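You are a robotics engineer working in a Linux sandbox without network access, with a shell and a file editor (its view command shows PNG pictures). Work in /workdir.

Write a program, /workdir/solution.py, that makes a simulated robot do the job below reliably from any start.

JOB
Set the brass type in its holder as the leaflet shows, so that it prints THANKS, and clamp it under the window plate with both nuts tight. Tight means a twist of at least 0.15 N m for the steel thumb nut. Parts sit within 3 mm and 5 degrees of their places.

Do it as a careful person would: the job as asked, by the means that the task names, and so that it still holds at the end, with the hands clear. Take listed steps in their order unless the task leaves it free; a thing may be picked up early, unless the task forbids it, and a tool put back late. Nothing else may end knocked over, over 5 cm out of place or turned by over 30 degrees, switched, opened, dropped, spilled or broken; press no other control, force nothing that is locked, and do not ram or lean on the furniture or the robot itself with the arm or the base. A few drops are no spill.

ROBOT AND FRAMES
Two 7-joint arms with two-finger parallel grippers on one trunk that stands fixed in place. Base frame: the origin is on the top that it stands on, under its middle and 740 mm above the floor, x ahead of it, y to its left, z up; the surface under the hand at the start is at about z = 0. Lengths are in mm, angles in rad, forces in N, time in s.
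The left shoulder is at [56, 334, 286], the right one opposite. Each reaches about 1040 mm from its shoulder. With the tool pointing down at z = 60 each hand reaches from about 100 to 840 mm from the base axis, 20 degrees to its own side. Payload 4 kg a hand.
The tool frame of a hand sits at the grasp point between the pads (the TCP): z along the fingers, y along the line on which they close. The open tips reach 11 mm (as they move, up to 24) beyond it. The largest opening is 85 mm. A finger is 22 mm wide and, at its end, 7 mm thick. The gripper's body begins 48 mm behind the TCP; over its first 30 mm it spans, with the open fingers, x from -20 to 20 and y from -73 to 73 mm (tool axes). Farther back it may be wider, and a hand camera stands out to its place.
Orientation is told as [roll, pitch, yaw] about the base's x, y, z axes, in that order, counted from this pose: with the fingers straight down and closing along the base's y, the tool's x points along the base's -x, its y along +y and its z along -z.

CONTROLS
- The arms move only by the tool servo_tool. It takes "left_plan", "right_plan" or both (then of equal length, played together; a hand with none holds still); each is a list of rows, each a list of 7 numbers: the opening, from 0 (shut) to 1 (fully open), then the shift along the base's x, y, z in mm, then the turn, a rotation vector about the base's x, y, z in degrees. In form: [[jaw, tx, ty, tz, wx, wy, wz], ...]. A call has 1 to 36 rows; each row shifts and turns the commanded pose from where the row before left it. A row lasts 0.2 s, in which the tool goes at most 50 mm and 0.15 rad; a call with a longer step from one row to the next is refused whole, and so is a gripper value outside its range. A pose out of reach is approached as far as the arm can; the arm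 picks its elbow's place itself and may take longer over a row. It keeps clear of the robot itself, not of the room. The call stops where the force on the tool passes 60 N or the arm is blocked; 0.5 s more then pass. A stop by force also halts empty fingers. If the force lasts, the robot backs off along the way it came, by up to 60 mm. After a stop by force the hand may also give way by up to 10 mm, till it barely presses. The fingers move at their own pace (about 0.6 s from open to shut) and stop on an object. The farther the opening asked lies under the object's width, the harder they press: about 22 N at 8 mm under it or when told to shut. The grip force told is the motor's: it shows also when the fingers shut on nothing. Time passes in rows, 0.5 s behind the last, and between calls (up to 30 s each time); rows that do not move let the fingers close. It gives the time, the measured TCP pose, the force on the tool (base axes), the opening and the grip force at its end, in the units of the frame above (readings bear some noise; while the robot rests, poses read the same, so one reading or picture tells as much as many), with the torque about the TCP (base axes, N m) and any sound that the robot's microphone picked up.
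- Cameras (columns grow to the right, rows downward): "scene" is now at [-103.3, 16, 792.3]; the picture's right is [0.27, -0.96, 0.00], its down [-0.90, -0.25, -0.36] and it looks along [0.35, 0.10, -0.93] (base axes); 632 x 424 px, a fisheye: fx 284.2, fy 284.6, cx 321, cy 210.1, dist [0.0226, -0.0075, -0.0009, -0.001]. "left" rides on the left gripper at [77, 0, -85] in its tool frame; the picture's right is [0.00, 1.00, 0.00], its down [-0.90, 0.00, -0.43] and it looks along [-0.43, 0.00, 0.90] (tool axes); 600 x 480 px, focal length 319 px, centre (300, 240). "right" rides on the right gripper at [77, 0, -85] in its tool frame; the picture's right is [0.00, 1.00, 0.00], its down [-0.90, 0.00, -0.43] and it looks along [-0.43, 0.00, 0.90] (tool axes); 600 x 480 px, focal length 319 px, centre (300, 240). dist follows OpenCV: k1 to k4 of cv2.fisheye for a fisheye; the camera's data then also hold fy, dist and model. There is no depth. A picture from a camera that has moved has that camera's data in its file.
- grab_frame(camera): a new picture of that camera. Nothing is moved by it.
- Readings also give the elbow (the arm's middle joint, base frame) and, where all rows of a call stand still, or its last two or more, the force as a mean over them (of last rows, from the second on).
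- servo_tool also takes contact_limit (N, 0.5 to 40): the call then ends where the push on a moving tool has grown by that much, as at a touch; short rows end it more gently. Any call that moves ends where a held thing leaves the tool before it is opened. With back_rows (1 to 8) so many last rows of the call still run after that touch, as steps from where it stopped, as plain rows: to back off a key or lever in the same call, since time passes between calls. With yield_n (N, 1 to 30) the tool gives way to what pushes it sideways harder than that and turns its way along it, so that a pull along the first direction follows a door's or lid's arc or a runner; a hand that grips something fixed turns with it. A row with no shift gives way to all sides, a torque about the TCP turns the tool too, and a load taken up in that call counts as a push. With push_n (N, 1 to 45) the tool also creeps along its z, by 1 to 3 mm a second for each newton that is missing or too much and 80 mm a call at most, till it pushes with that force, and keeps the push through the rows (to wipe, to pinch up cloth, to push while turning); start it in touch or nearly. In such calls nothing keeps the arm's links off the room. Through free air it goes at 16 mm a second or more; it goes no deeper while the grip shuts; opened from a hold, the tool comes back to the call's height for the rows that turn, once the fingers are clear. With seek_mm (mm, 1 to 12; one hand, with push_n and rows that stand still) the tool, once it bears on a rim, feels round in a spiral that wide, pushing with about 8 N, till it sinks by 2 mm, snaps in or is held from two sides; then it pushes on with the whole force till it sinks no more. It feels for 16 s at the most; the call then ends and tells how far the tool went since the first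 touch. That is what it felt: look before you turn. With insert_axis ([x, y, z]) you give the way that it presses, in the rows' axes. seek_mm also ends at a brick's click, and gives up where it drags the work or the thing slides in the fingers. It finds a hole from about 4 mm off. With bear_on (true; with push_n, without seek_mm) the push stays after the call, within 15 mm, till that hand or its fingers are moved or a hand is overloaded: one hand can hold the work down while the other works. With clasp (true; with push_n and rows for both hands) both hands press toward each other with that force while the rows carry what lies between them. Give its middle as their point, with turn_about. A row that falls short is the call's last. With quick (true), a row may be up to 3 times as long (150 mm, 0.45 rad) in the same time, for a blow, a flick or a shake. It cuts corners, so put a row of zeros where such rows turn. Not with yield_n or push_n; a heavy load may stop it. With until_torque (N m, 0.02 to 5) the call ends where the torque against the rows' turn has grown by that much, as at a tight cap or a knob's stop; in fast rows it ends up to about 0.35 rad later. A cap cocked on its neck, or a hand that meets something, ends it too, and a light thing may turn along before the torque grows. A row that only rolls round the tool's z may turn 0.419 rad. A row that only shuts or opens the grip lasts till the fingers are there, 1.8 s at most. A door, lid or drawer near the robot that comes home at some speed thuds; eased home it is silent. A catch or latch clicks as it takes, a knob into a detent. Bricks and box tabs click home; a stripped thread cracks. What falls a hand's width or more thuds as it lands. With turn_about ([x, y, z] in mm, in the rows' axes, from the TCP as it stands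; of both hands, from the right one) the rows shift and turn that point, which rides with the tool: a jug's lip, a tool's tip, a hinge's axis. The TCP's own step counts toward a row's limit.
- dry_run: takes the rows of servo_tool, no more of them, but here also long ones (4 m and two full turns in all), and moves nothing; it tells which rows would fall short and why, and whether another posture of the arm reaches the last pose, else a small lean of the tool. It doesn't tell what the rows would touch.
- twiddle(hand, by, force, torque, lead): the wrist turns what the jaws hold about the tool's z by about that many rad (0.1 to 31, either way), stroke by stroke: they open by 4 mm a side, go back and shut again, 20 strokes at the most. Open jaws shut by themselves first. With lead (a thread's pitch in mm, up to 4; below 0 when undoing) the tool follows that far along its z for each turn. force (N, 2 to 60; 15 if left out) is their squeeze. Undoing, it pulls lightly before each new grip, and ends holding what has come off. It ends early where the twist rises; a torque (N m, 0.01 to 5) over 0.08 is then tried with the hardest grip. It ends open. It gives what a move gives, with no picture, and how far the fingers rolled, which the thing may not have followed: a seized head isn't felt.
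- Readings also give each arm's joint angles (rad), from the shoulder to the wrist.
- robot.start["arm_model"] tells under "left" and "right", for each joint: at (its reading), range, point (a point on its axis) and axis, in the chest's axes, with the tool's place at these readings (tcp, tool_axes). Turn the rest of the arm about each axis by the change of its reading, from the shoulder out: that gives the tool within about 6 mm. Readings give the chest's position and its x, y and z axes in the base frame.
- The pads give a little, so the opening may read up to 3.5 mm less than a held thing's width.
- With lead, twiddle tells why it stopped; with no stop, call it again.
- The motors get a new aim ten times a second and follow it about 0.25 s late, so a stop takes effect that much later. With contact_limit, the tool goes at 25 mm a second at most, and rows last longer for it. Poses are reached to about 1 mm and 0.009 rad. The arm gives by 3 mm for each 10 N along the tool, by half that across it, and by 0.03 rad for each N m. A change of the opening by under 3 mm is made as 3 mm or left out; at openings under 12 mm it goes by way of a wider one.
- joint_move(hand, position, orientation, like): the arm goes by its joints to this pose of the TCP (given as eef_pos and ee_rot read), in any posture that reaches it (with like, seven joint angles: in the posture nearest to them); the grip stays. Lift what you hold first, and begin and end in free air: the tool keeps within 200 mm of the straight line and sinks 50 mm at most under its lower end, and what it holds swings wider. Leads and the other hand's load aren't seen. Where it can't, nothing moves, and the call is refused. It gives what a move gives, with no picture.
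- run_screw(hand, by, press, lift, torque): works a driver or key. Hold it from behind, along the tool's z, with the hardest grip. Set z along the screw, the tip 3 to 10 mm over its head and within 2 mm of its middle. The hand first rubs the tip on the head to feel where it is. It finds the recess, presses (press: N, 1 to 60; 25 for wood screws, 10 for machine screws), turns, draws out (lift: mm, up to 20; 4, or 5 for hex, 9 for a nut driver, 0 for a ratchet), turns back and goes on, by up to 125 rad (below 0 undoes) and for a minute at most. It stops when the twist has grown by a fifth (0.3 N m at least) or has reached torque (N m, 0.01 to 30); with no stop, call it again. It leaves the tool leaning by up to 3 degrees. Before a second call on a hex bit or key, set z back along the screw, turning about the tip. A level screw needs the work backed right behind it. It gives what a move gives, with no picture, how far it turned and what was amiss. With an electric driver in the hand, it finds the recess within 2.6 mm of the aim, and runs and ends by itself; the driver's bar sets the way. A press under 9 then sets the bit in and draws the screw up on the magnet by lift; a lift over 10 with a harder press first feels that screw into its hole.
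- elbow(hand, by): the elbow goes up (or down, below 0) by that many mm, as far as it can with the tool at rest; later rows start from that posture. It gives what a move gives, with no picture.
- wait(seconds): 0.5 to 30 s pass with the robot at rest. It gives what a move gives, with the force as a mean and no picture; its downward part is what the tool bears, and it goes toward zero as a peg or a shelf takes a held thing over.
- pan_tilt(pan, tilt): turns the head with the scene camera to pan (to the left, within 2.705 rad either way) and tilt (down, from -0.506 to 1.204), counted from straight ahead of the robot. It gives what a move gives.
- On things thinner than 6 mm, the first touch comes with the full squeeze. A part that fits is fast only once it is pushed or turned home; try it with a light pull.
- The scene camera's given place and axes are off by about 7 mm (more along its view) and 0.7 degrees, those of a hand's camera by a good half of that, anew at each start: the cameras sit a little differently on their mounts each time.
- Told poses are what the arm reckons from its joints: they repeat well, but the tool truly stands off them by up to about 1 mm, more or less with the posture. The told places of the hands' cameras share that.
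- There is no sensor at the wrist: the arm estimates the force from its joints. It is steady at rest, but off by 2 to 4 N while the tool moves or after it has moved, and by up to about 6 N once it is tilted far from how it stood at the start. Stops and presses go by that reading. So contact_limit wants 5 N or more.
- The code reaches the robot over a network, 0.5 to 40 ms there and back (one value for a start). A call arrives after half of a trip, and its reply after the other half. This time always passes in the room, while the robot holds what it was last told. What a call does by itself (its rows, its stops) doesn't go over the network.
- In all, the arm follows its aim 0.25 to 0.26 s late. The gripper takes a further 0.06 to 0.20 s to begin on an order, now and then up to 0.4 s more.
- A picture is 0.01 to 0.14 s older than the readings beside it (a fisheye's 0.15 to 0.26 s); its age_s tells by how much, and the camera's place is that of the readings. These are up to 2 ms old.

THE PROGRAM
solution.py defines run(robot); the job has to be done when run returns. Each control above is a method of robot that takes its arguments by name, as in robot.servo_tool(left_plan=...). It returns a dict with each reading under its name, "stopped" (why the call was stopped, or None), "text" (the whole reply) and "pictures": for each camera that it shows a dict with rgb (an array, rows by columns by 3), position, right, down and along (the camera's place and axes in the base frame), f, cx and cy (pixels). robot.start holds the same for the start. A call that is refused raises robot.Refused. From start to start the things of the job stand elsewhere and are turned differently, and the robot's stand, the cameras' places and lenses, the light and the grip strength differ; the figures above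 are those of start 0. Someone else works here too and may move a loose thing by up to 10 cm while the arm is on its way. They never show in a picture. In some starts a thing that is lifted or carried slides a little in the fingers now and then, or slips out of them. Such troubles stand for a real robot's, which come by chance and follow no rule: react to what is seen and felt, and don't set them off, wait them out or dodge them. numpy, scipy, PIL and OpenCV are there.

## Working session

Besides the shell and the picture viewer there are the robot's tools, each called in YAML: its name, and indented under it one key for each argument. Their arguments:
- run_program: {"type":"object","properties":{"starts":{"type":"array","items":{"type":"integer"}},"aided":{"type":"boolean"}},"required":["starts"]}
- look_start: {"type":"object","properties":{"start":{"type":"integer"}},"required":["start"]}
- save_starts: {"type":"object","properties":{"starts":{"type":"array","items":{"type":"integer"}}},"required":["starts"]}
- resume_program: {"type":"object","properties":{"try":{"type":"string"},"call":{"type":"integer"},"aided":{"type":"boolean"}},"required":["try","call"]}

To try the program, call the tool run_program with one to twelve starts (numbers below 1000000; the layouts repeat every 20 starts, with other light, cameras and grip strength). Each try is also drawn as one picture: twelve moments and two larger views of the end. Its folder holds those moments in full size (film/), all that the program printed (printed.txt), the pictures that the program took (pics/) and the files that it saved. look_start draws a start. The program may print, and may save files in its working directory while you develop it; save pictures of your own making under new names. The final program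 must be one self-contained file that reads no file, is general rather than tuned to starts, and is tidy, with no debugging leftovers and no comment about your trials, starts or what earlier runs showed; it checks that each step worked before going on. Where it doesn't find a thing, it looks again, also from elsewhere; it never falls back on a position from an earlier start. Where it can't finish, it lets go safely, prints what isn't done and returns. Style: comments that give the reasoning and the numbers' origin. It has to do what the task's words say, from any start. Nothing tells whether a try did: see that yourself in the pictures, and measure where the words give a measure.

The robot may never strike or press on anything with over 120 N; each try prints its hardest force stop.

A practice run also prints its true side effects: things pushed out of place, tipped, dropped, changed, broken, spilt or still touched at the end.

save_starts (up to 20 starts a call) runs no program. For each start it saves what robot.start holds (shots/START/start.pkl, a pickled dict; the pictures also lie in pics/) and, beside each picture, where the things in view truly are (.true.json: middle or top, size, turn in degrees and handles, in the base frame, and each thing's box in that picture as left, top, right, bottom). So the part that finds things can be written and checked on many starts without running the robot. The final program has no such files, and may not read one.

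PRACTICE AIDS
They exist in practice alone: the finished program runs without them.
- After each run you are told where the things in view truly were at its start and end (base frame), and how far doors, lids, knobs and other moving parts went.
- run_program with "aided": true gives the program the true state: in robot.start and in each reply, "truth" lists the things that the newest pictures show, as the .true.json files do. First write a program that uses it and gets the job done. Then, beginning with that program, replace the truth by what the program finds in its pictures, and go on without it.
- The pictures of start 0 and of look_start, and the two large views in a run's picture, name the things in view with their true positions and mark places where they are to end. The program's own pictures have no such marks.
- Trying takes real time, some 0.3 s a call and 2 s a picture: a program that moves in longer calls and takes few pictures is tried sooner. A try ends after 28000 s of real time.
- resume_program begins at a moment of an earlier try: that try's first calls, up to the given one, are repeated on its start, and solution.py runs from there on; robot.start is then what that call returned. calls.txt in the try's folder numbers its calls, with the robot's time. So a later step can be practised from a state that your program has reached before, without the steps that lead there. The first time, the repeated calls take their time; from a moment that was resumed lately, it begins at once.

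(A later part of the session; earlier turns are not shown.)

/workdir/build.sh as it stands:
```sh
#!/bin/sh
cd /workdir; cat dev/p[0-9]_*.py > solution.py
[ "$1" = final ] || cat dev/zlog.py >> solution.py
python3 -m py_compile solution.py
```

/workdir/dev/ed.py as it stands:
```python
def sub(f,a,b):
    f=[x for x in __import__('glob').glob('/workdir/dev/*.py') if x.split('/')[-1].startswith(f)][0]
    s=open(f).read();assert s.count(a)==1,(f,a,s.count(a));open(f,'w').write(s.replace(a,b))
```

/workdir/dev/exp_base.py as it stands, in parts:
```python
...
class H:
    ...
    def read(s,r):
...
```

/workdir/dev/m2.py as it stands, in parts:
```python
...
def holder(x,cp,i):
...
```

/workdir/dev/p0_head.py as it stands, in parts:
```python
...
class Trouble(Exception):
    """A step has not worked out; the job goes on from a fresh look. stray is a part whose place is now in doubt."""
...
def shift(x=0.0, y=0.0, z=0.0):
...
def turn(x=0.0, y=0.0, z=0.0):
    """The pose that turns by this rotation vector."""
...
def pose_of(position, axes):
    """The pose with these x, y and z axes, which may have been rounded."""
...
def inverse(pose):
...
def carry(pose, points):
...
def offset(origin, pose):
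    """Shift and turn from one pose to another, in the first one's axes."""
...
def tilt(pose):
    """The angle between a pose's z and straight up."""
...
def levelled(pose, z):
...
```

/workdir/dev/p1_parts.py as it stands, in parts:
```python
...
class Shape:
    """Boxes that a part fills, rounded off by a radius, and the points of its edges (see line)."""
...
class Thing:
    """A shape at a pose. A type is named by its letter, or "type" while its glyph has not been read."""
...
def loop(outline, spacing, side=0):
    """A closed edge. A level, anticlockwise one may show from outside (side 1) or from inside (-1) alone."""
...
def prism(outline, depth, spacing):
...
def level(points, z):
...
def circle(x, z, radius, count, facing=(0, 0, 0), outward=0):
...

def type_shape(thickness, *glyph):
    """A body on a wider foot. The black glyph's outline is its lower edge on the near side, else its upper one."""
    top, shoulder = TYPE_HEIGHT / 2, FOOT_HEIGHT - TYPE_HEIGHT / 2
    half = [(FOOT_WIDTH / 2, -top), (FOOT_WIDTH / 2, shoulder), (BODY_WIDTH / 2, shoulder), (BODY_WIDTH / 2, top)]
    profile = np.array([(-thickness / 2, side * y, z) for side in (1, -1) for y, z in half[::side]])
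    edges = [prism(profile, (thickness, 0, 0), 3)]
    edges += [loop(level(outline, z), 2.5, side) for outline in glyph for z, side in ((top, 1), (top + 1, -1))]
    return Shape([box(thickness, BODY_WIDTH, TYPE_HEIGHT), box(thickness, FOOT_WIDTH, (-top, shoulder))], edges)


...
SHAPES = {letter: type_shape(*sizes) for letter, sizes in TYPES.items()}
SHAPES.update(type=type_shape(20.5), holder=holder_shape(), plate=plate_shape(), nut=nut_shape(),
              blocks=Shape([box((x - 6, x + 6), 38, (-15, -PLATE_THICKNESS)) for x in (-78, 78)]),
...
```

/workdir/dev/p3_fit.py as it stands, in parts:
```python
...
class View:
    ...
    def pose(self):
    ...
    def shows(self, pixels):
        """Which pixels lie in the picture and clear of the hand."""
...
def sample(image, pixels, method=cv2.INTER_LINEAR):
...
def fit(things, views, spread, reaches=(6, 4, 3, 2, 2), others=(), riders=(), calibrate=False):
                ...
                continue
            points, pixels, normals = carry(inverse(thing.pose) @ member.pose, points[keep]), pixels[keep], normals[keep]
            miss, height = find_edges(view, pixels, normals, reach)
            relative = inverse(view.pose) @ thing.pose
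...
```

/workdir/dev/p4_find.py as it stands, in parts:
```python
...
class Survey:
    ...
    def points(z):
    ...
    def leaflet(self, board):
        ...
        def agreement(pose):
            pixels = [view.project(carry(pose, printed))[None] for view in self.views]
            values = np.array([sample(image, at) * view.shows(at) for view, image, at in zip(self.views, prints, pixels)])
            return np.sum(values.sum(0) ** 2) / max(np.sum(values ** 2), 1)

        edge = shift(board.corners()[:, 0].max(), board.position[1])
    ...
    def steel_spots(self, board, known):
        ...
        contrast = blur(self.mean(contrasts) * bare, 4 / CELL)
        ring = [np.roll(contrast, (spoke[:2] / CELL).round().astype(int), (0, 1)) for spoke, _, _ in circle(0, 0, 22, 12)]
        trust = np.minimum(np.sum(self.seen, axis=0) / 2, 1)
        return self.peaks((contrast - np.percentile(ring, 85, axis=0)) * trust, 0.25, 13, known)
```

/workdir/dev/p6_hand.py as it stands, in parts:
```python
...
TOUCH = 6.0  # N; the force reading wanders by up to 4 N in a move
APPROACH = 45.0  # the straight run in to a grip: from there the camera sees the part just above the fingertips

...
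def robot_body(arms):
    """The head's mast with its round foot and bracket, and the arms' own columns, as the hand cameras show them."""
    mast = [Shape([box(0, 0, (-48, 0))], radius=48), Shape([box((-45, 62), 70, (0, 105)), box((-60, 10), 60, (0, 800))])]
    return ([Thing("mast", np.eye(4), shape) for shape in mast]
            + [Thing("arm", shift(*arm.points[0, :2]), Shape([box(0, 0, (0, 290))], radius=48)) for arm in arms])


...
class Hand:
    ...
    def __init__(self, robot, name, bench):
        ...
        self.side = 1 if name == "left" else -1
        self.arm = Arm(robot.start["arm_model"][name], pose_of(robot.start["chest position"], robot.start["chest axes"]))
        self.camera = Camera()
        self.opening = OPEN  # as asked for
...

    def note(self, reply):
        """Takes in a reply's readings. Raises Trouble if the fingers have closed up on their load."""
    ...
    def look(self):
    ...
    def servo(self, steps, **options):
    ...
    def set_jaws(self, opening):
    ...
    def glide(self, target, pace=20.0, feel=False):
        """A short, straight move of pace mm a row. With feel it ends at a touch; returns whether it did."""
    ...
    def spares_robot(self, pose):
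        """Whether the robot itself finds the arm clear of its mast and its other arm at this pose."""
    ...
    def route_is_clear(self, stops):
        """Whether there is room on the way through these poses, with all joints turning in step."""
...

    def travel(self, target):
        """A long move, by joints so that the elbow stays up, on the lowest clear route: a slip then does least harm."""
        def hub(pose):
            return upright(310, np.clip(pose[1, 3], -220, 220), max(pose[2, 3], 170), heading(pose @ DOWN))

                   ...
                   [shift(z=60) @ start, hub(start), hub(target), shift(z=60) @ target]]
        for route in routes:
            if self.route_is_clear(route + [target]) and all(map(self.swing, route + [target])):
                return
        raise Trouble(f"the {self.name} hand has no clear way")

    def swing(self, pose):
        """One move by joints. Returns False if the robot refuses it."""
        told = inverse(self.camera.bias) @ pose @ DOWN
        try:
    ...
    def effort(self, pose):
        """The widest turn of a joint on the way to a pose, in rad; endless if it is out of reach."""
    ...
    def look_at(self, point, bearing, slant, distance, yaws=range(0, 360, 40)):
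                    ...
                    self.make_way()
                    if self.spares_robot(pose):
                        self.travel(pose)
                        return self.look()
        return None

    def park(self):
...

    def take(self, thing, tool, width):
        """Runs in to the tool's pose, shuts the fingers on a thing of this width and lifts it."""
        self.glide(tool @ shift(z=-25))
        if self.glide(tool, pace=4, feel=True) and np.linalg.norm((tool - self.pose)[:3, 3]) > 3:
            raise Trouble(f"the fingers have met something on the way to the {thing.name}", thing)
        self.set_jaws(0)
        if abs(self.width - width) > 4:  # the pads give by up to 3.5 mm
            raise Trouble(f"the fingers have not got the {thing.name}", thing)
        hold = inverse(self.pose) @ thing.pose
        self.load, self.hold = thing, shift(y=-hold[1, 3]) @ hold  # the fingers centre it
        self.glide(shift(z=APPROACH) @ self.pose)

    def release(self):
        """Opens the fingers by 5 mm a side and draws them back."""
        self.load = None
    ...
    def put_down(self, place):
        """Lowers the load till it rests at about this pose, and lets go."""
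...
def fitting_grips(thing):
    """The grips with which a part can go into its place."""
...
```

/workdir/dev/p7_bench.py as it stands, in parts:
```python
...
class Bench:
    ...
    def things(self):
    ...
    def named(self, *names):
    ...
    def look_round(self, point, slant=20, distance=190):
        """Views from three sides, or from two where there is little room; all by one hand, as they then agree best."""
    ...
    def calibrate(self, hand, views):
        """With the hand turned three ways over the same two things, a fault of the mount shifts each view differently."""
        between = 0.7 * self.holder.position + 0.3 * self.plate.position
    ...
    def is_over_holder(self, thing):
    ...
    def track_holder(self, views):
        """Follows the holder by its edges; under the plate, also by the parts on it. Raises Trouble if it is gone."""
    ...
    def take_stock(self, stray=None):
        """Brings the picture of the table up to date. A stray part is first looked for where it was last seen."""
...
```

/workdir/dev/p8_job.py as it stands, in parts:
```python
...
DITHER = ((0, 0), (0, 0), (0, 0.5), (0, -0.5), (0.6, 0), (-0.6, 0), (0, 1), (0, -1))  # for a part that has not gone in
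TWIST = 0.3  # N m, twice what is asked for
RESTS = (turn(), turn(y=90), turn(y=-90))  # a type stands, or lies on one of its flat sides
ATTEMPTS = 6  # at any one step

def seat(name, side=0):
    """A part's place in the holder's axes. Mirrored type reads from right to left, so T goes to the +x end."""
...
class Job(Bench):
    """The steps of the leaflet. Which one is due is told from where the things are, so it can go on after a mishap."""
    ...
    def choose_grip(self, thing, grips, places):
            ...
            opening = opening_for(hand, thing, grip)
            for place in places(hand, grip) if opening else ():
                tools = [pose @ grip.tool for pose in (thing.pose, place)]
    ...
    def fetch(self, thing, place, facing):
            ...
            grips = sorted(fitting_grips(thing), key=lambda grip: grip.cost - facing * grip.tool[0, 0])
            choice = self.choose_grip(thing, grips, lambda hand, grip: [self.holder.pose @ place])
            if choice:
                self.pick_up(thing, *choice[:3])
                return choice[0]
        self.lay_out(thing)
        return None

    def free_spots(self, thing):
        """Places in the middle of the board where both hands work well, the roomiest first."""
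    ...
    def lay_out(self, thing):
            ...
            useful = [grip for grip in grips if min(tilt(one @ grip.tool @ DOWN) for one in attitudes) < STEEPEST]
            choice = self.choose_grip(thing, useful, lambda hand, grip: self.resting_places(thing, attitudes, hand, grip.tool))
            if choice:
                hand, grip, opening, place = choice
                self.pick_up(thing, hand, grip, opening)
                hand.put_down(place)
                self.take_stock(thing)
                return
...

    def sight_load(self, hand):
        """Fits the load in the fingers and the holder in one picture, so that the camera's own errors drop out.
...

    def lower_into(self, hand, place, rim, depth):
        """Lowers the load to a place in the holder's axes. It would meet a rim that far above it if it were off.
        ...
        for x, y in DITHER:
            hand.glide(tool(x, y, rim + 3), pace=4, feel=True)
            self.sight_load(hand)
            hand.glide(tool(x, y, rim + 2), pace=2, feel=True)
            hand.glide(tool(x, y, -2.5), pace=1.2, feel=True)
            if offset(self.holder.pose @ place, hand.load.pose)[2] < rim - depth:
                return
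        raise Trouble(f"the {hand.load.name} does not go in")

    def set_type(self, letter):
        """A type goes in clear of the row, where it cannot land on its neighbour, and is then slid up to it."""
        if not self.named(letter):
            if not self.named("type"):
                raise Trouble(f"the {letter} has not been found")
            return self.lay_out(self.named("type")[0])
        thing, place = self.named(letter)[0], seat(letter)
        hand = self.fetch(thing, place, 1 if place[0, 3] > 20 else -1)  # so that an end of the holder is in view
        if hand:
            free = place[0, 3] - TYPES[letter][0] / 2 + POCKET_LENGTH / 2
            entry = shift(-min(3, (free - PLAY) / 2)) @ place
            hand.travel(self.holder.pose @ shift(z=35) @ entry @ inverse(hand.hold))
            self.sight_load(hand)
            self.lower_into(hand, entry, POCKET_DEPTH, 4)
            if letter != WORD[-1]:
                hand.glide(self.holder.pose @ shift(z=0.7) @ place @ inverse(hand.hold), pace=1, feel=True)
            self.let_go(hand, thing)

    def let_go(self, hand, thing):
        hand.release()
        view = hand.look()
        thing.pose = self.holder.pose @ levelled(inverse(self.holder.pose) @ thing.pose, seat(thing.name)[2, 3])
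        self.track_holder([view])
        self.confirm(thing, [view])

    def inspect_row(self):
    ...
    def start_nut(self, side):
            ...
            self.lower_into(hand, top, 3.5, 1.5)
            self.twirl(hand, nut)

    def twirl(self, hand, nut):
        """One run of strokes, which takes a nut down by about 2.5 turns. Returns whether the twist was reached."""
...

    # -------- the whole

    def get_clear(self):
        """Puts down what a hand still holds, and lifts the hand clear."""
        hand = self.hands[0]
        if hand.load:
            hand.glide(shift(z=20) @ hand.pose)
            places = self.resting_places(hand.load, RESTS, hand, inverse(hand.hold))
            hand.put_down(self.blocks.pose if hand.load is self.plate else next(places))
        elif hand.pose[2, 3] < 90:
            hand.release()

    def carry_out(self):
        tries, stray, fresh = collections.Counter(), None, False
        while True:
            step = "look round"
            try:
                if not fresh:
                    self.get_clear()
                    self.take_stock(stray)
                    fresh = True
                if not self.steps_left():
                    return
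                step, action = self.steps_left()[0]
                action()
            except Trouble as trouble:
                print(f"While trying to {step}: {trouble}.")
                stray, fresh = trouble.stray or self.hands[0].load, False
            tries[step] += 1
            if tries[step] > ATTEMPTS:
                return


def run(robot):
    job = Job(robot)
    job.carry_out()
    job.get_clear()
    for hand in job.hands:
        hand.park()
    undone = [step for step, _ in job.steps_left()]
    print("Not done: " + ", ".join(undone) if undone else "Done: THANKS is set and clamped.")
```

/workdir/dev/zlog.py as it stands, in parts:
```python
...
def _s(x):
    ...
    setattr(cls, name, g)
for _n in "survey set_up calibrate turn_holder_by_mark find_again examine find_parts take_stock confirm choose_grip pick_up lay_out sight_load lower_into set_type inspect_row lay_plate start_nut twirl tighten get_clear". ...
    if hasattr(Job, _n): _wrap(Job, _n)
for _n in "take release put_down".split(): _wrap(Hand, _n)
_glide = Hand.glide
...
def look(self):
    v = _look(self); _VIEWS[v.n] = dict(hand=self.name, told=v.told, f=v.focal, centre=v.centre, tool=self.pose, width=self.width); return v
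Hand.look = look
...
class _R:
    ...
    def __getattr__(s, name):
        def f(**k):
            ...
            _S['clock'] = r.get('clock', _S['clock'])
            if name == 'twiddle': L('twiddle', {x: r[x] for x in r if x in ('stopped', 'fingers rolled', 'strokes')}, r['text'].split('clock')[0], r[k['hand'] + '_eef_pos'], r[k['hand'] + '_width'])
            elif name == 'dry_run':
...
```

resume_program:
  try: "011_start2"
  call: 581
  aided: true

```text
start 2: the program ran to its end; ended at 1366 s after 7 calls; force stops 0; side effects: none; picture: runs/016_start2/film.png
truly, at the start (base frame, mm): type holder middle [281.0, -31.0, 24.0], turned -90.0 degrees; brass letter t type middle [436.0, 48.0, 20.0], turned -75.0 degrees; brass letter h type middle [218.0, 81.0, 20.0], turned 162.0 degrees; brass letter a type middle [355.0, 238.0, 20.0], turned 58.0 degrees; brass letter n type middle [383.0, 64.0, 20.0], turned -20.0 degrees; brass letter k type middle [472.0, 140.0, 20.0], turned -116.0 degrees; brass letter s type middle [295.0, 278.0, 20.0], turned 72.0 degrees; window plate middle [390.0, -121.0, 21.0], turned -90.0 degrees; steel thumb nut middle [153.0, -167.0, 5.0], turned 69.0 degrees; steel thumb nut middle [333.0, -38.0, 13.0], turned 59.0 degrees; stamp leaflet middle [616.0, -37.0, 133.0], turned -90.0 degrees; type project board middle [336.0, -31.0, 9.0], turned -90.0 degrees; brass letter y type middle [427.0, 153.0, 20.0], turned -89.0 degrees; brass letter l type middle [232.0, 160.0, 20.0], turned -86.0 degrees
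truly, at the end (base frame, mm): type holder middle [280.0, -31.0, 24.0], turned -90.0 degrees; brass letter t type middle [280.0, -85.0, 30.0], turned -90.0 degrees; brass letter h type middle [280.0, -64.0, 30.0], turned 90.0 degrees; brass letter a type middle [279.0, -42.0, 30.0], turned -90.0 degrees; brass letter n type middle [280.0, -19.0, 30.0], turned -90.0 degrees; brass letter k type middle [280.0, 3.0, 30.0], turned -90.0 degrees; brass letter s type middle [280.0, 23.0, 30.0], turned 90.0 degrees; window plate middle [280.0, -30.0, 28.0], turned -90.0 degrees; steel thumb nut middle [280.0, 70.0, 35.0], turned -26.0 degrees; steel thumb nut middle [280.0, -132.0, 35.0], turned -133.0 degrees; brass letter l type middle [232.0, 160.0, 20.0], turned -86.0 degrees; type project board middle [336.0, -31.0, 9.0], turned -90.0 degrees; stamp leaflet middle [616.0, -37.0, 133.0], turned -90.0 degrees
start 1172.9 None [281.0, 69.9, 58.2] None None [([281.0, -30.0, 28.0], -91.0, 0, [25.0, 30.0]), ([281.0, 70.0, 41.0], -17.0, 0, [36.0, 46.0]), ([280.0, -132.0, 35.0], -134.0, 0, [30.0, 40.0])] [-90.0]
tw 1234.3 None [281.2, 69.5, 56.3] 15.708 6 [([280.0, -30.0, 28.0], -91.0, 0, [25.0, 30.0]), ([281.0, 70.0, 39.0], 161.0, 0, [34.0, 44.0]), ([280.0, -132.0, 35.0], -134.0, 0, [30.0, 40.0])] [-90.0]
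tw 1304.1 None [280.7, 69.9, 54.4] 15.708 6 [([280.0, -30.0, 28.0], -90.0, 0, [25.0, 30.0]), ([281.0, 70.0, 36.0], -19.0, 0, [31.0, 41.0]), ([280.0, -132.0, 35.0], -133.0, 0, [30.0, 40.0])] [-90.0]
tw 1366.0 None [279.5, 71.3, 55.1] 9.442 7 [([280.0, -30.0, 28.0], -90.0, 0, [25.0, 30.0]), ([280.0, 70.0, 35.0], -26.0, 0, [30.0, 40.0]), ([280.0, -132.0, 35.0], -133.0, 0, [30.0, 40.0])] [-90.0]
```

```bash
cd /workdir; cat > w/e.py <<'E'
exec(open('dev/ed.py').read())
# ---- hand
sub('p6_','''    def travel(self, target):
        """A long move, by joints so that the elbow stays up, on the lowest clear route: a slip then does least harm."""
''','''    def find_way(self, target):
        """A long move on the lowest clear route, where a slip does least harm. Returns whether it got there."""
''')
sub('p6_','''        for route in routes:
            if self.route_is_clear(route + [target]) and all(map(self.swing, route + [target])):
                return
        raise Trouble(f"the {self.name} hand has no clear way")

    def swing(self, pose):
        """One move by joints. Returns False if the robot refuses it."""
''','''        clear = (route + [target] for route in routes if self.route_is_clear(route + [target]))
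        return any(all(map(self.swing, route)) for route in itertools.islice(clear, 3))

    def travel(self, target):
        if not self.find_way(target):
            raise Trouble(f"the {self.name} hand has no clear way")

    def swing(self, pose):
        """One move by joints, so that the elbow stays up. Returns False if the robot refuses it."""
''')
sub('p6_','''                    if self.spares_robot(pose):
                        self.travel(pose)
                        return self.look()
''','''                    if self.spares_robot(pose):
                        if self.find_way(pose):
                            return self.look()
                        break
''')
sub('p6_','''        """Runs in to the tool's pose, shuts the fingers on a thing of this width and lifts it."""
        self.glide(tool @ shift(z=-25))
        if self.glide(tool, pace=4, feel=True) and np.linalg.norm((tool - self.pose)[:3, 3]) > 3:
            raise Trouble(f"the fingers have met something on the way to the {thing.name}", thing)
        self.set_jaws(0)
''','''        """Runs in to the tool's pose and shuts the fingers on a thing of this width."""
        self.run_in(thing, tool)
        self.set_jaws(0)
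''')
sub('p6_','''    def take(self, thing, tool, width):
''','''    def run_in(self, thing, tool):
        self.glide(tool @ shift(z=-25))
        if self.glide(tool, pace=4, feel=True) and np.linalg.norm((tool - self.pose)[:3, 3]) > 3:
            raise Trouble(f"the fingers have met something on the way to the {thing.name}", thing)

    def take(self, thing, tool, width):
''')
sub('p6_','''  # the fingers centre it
        self.glide(shift(z=APPROACH) @ self.pose)
''','''  # the fingers centre it

    def lift(self):
        self.glide(shift(z=APPROACH) @ self.pose)
''')
sub('p6_','''feel=True)
        self.release()
''','''feel=True)
        self.release()

    def screw(self, turns):
        """Runs a nut down with a light grip, which slips harmlessly once it sits. A call lasts for about 2.5 turns."""
        self.load, left = None, 2 * np.pi * turns
        for _ in range(4):
            reply = self.robot.twiddle(hand=self.name, by=min(left, 31), lead=PITCH, torque=TWIST)
            left -= reply["fingers rolled"]
            if self.note(reply) or left < 0.5:
                break
        self.opening = self.width

    def wrench(self):
        """Short strokes with the hardest grip. Returns whether the nut has stood against the twist.

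        The torque reading wanders by 0.15 N m, so that has to happen twice in a row, and each such stroke goes on
        for 12 degrees: the pads then slip, at about 0.3 N m. Longer strokes would drag the holder about.
        """
        start, opening, stands = self.pose, self.opening, 0
        stroke = [(0, 0, 0, 0, 0, -2)]
        for _ in range(12):
            self.set_jaws(0)
            gripped = abs(self.width - NUT_WIDTH) < 4
            stands = stands + 1 if self.servo(15 * stroke, until_torque=TWIST) and gripped else 0
            if stands:
                self.servo(6 * stroke)
            self.set_jaws(opening)
            if stands == 2:
                return True
            self.glide(start)
        return False
''')
sub('p6_','''APPROACH = 45.0 ''','''TWIST = 0.2  # N m, a third more than is asked for
APPROACH = 45.0 ''')
sub('p6_','''        self.arm = Arm(robot.start["arm_model"][name], pose_of(robot.start["chest position"], robot.start["chest axes"]))
''','''        chest = pose_of(robot.start["chest position"], robot.start["chest axes"])
        self.arm = Arm(robot.start["arm_model"][name], chest)
''')
sub('p6_','''    mast = [Shape([box(0, 0, (-48, 0))], radius=48), Shape([box((-45, 62), 70, (0, 105)), box((-60, 10), 60, (0, 800))])]
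''','''    mast = [Shape([box(0, 0, (-48, 0))], radius=48),
            Shape([box((-45, 62), 70, (0, 105)), box((-60, 10), 60, (0, 800))])]
''')
# ---- parts: glyph-only shapes
sub('p1_','''def type_shape(thickness, *glyph):
    """A body on a wider foot. The black glyph's outline is its lower edge on the near side, else its upper one."""
''','''def glyph_edges(glyph, spacing):
    """The black glyph's outline is its lower edge on the near side, else its upper one."""
    return [loop(level(outline, TYPE_HEIGHT / 2 + z), spacing, side)
            for outline in glyph for z, side in ((0, 1), (1, -1))]


def type_shape(thickness, *glyph):
    """A body on a wider foot."""
''')
sub('p1_','''    edges = [prism(profile, (thickness, 0, 0), 3)]
    edges += [loop(level(outline, z), 2.5, side) for outline in glyph for z, side in ((top, 1), (top + 1, -1))]
''','''    edges = [prism(profile, (thickness, 0, 0), 3), *glyph_edges(glyph, 2.5)]
''')
sub('p1_','''SHAPES.update(type=''','''GLYPHS = {letter: Shape(SHAPES[letter].solids, glyph_edges(glyph, 1.5)) for letter, (_, *glyph) in TYPES.items()}
SHAPES.update(type=''')
# ---- job
sub('p8_','''TWIST = 0.3  # N m, twice what is asked for
''','')
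sub('p8_','ATTEMPTS = 6 ','ATTEMPTS = 10 ')
sub('p8_','''            if choice:
                self.pick_up(thing, *choice[:3])
                return choice[0]
''','''            if choice:
                hand = choice[0]
                self.pick_up(thing, *choice[:3])
                self.refit_load(hand, hand.look())
                hand.lift()
                return hand
''')
sub('p8_','''            choice = self.choose_grip(thing, useful, lambda hand, grip: self.resting_places(thing, attitudes, hand, grip.tool))
''','''            choice = self.choose_grip(thing, useful, functools.partial(self.resting_places, thing, attitudes))
''')
sub('p8_','for place in places(hand, grip) if opening','for place in places(hand, grip.tool) if opening')
sub('p8_','lambda hand, grip: [self.holder.pose @ place])','lambda hand, tool: [self.holder.pose @ place])')
sub('p8_','''                hand.put_down(place)
''','''                hand.lift()
                hand.put_down(place)
''')
s=open('dev/p8_job.py').read()
a=s.index('    def sight_load');b=s.index('    def lower_into')
s=s[:a]+'''    def refit_load(self, hand, view):
        """Fits the load in the fingers, a type by its glyph. Returns how far it has moved there; endless if unseen."""
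        load = hand.load
        seen = Thing(load.name, load.pose, GLYPHS.get(load.name))
        if load is self.plate:
            met = fit([seen], [view], (3, 3, 3, 0.3, 6, 0.3), (16, 12, 8, 6, 4, 3, 2, 2))[0]
        else:
            met = fit([seen], [view], (2, 2, 0.05, 0.1, 0.1, 0.3), (10, 8, 6, 4, 3, 2, 2))[0]
        if met < MET:
            return np.inf
        moved_by = gap(load.pose, seen.pose)
        load.pose, hand.hold = seen.pose, inverse(hand.pose) @ seen.pose
        return moved_by

    def sight_load(self, hand):
        """Fits the load in the fingers and the holder in one picture, so that the camera's own errors drop out.

        One picture tells a small part's distance and lean only to about 1.5 mm and 2 degrees. So these are kept
        from the pick as long as it has not slid; if it has, it is gripped afresh.
        """
        view, load = hand.look(), hand.load
        slid = self.refit_load(hand, view)
        if slid > (10 if load is self.plate else 1.2) or tilt(hand.hold @ DOWN) > 10:
            raise Trouble(f"the {load.name} has slid in the fingers")
        self.track_holder([view])

'''+s[b:]
a=s.index('            self.twirl(hand, nut)\n\n    def twirl');b=s.index('    # -------- the whole')
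s=s[:a]+'''            hand.screw(2)
            nut.pose = levelled(nut.pose, hand.pose[2, 3] - hand.hold[2, 3])
            hand.release()

    def slack(self, nut):
        """How far a nut stands above the plate; slanting views from all round tell that to about 0.3 mm."""
        views = self.look_round(nut.position, slant=40, distance=150)
        self.track_holder(views)
        plate = Thing("plate", self.plate.pose)
        met = fit([nut, plate], views, (1, 1, 3, 0.3, 0.3, 0.3), (10, 8, 6, 4, 3, 2, 2), self.things())
        if min(met) < MET:
            raise Trouble("the nut is not on its stud", nut)
        return offset(plate.pose, nut.pose)[2] - NUT_HEIGHT / 2

    def tighten(self, side):
        """A nut is run down by a turn more than its slack, and wrenched only once it has been seen to sit."""
        nut = self.nut_on(side)
        slack = max(self.slack(nut), 0)
        if nut is not self.nut_on(side):
            raise Trouble("the nut is not on its stud", nut)
        grips = sorted(fitting_grips(nut), key=lambda grip: self.hands[0].effort(nut.pose @ grip.tool))
        choice = self.choose_grip(nut, grips, lambda hand, tool: [nut.pose])
        if not choice:
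            raise Trouble("there is no way to grip the nut", nut)
        hand, grip, opening, _ = choice
        hand.set_jaws(opening)
        hand.travel(nut.pose @ grip.tool @ shift(z=-APPROACH))
        hand.run_in(nut, nut.pose @ grip.tool)
        hand.screw(slack / PITCH + 1)
        nut.pose = shift(z=-slack) @ nut.pose
        if slack < 0.6:
            hand.glide(levelled(hand.pose @ DOWN, (nut.pose @ grip.tool)[2, 3]) @ DOWN, feel=True)
            if hand.wrench():
                self.tight.append(nut)
        hand.release()

'''+s[b:]
open('dev/p8_job.py','w').write(s)
sub('p8_','''        thing, place = self.named(letter)[0], seat(letter)
''','''        row = self.named(*WORD[:WORD.index(letter)])
        thing, place = self.named(letter)[0], seat(letter)
        strays = [part for part in self.parts if self.is_over_holder(part) and part not in row + [thing]]
        if strays:  # the fingers are wider than a type, so only the row's last one can be set or taken
            return self.lay_out(min(strays, key=lambda part: offset(self.holder.pose, part.pose)[0]))
''')
# ---- logger
sub('zlog','twirl tighten','slack tighten')
sub('zlog','"take release put_down"','"take release put_down screw wrench"')
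sub('zlog',"width=self.width); return v","width=self.width, truth=_S.get('truth'), load=self.load and (self.load.name, self.load.pose), bias=self.camera.bias)\n    if self.load and _S.get('truth'):\n        t = min(_S['truth'], key=lambda t: np.linalg.norm(t['centre'] - self.load.position)); L('TRUTH', t['name'], t['centre'], t['yaw'], t['tilt'], 'vs', _s(self.load))\n    return v")
sub('zlog',"            if name == 'twiddle'","            if name == 'grab_frame' and 'truth' in r: _S['truth'] = r['truth'] if isinstance(r['truth'], list) else r['truth']['things']\n            if name == 'twiddle'")
E
python3 w/e.py && ./build.sh && awk 'length>120{print FILENAME": "FNR}' dev/p*.py; grep -n "twiddle" -A3 runs/016_start2/calls.txt | tail -3; grep -i "sound\|heard" -r runs/011_start*/log.txt | head
```

```text
dev/p3_fit.py: 141
dev/p4_find.py: 73
dev/p4_find.py: 114
dev/p7_bench.py: 86
586-586 1304.1 s grab_frame
587:587 1366.0 s twiddle
588-588 1366.0 s grab_frame
```

```bash
cd /workdir; cat > w/e.py <<'E'
exec(open('dev/ed.py').read())
sub('p8_','''        hand.screw(slack / PITCH + 1)
        nut.pose = shift(z=-slack) @ nut.pose
        if slack < 0.6:
            hand.glide(levelled(hand.pose @ DOWN, (nut.pose @ grip.tool)[2, 3]) @ DOWN, feel=True)
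            if hand.wrench():
                self.tight.append(nut)
        hand.release()
''','''        if slack > 0.9:
            hand.screw(slack / PITCH + 1)
            nut.pose = shift(z=-slack) @ nut.pose
        elif hand.wrench():
            self.tight.append(nut)
        hand.release()
''')
sub('p8_','max(self.slack(nut), 0)','self.slack(nut)')
sub('p8_','lambda hand, tool: [nut.pose])','lambda hand, tool: [nut.pose @ turn(z=-50)])  # room for a stroke')
sub('p6_','has to happen twice in a row, and each such stroke goes on\n        for 12 degrees: the pads then slip, at about 0.3 N m. Longer strokes would drag the holder about.','has to happen three times in a row, and each such stroke goes\n        on for 12 degrees: the pads then slip, at about 0.3 N m. Longer strokes would drag the holder about.')
sub('p6_','if stands == 2','if stands == 3')
sub('p6_','for _ in range(12):\n            self.set_jaws(0)','for _ in range(15):\n            self.set_jaws(0)')
sub('p3_','''            points, pixels, normals = carry(inverse(thing.pose) @ member.pose, points[keep]), pixels[keep], normals[keep]
''','''            points = carry(inverse(thing.pose) @ member.pose, points[keep])
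            pixels, normals = pixels[keep], normals[keep]
''')
sub('p4_','''            values = np.array([sample(image, at) * view.shows(at) for view, image, at in zip(self.views, prints, pixels)])
''','''            values = np.array([sample(image, at) * view.shows(at)
                               for view, image, at in zip(self.views, prints, pixels)])
''')
sub('p4_','''        ring = [np.roll(contrast, (spoke[:2] / CELL).round().astype(int), (0, 1)) for spoke, _, _ in circle(0, 0, 22, 12)]
''','''        ring = [np.roll(contrast, (spoke[:2] / CELL).round().astype(int), (0, 1))
                for spoke, _, _ in circle(0, 0, 22, 12)]
''')
sub('p7_','With the hand turned three ways over the same two things, a fault of the mount shifts each view differently.','With the hand turned three ways over two things, a fault of the mount shifts each view differently.')
s=open('dev/p8_job.py').read()
a=s.index('    def get_clear')
s=s[:a]+'''    def get_clear(self):
        """Puts down what a hand still holds, and lifts the hand clear."""
        hand = self.hands[0]
        if hand.load:
            hand.glide(shift(z=20) @ hand.pose)
            places = self.resting_places(hand.load, RESTS, hand, inverse(hand.hold))
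            place = self.blocks.pose if hand.load is self.plate else next(places, None)
            if place is None:  # it has turned so far that it cannot be stood up; it is let down as it is
                place = shift(*(self.free_spots(hand.load)[0] - hand.load.position)) @ hand.load.pose
            hand.put_down(place)
        elif hand.pose[2, 3] < 90:
            hand.release()

    def carry_out(self):
        """Takes the steps in turn. After any trouble it gets clear and has a fresh look."""
        tries, stray, fresh = collections.Counter(), None, False
        while max(tries.values(), default=0) < ATTEMPTS:
            step = "look round"
            try:
                if not fresh:
                    self.get_clear()
                    self.take_stock(stray)
                    fresh = True
                if not self.steps_left():
                    return
                step, action = self.steps_left()[0]
                action()
            except Trouble as trouble:
                print(f"While trying to {step}: {trouble}.")
                stray, fresh = trouble.stray or self.hands[0].load or (None if fresh else stray), False
            tries[step] += 1

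    def withdraw(self):
        for action in (self.get_clear, self.hands[0].park, self.hands[1].park):
            try:
                action()
            except Trouble as trouble:
                print(f"While withdrawing: {trouble}.")


def run(robot):
    job = Job(robot)
    job.carry_out()
    job.withdraw()
    undone = [step for step, _ in job.steps_left()]
    print("Not done: " + ", ".join(undone) if undone else "Done: THANKS is set and clamped.")
'''
open('dev/p8_job.py','w').write(s)
E
python3 w/e.py && ./build.sh && awk 'length>120{print FILENAME": "FNR}' dev/p*.py
```

```text
(no output)
```

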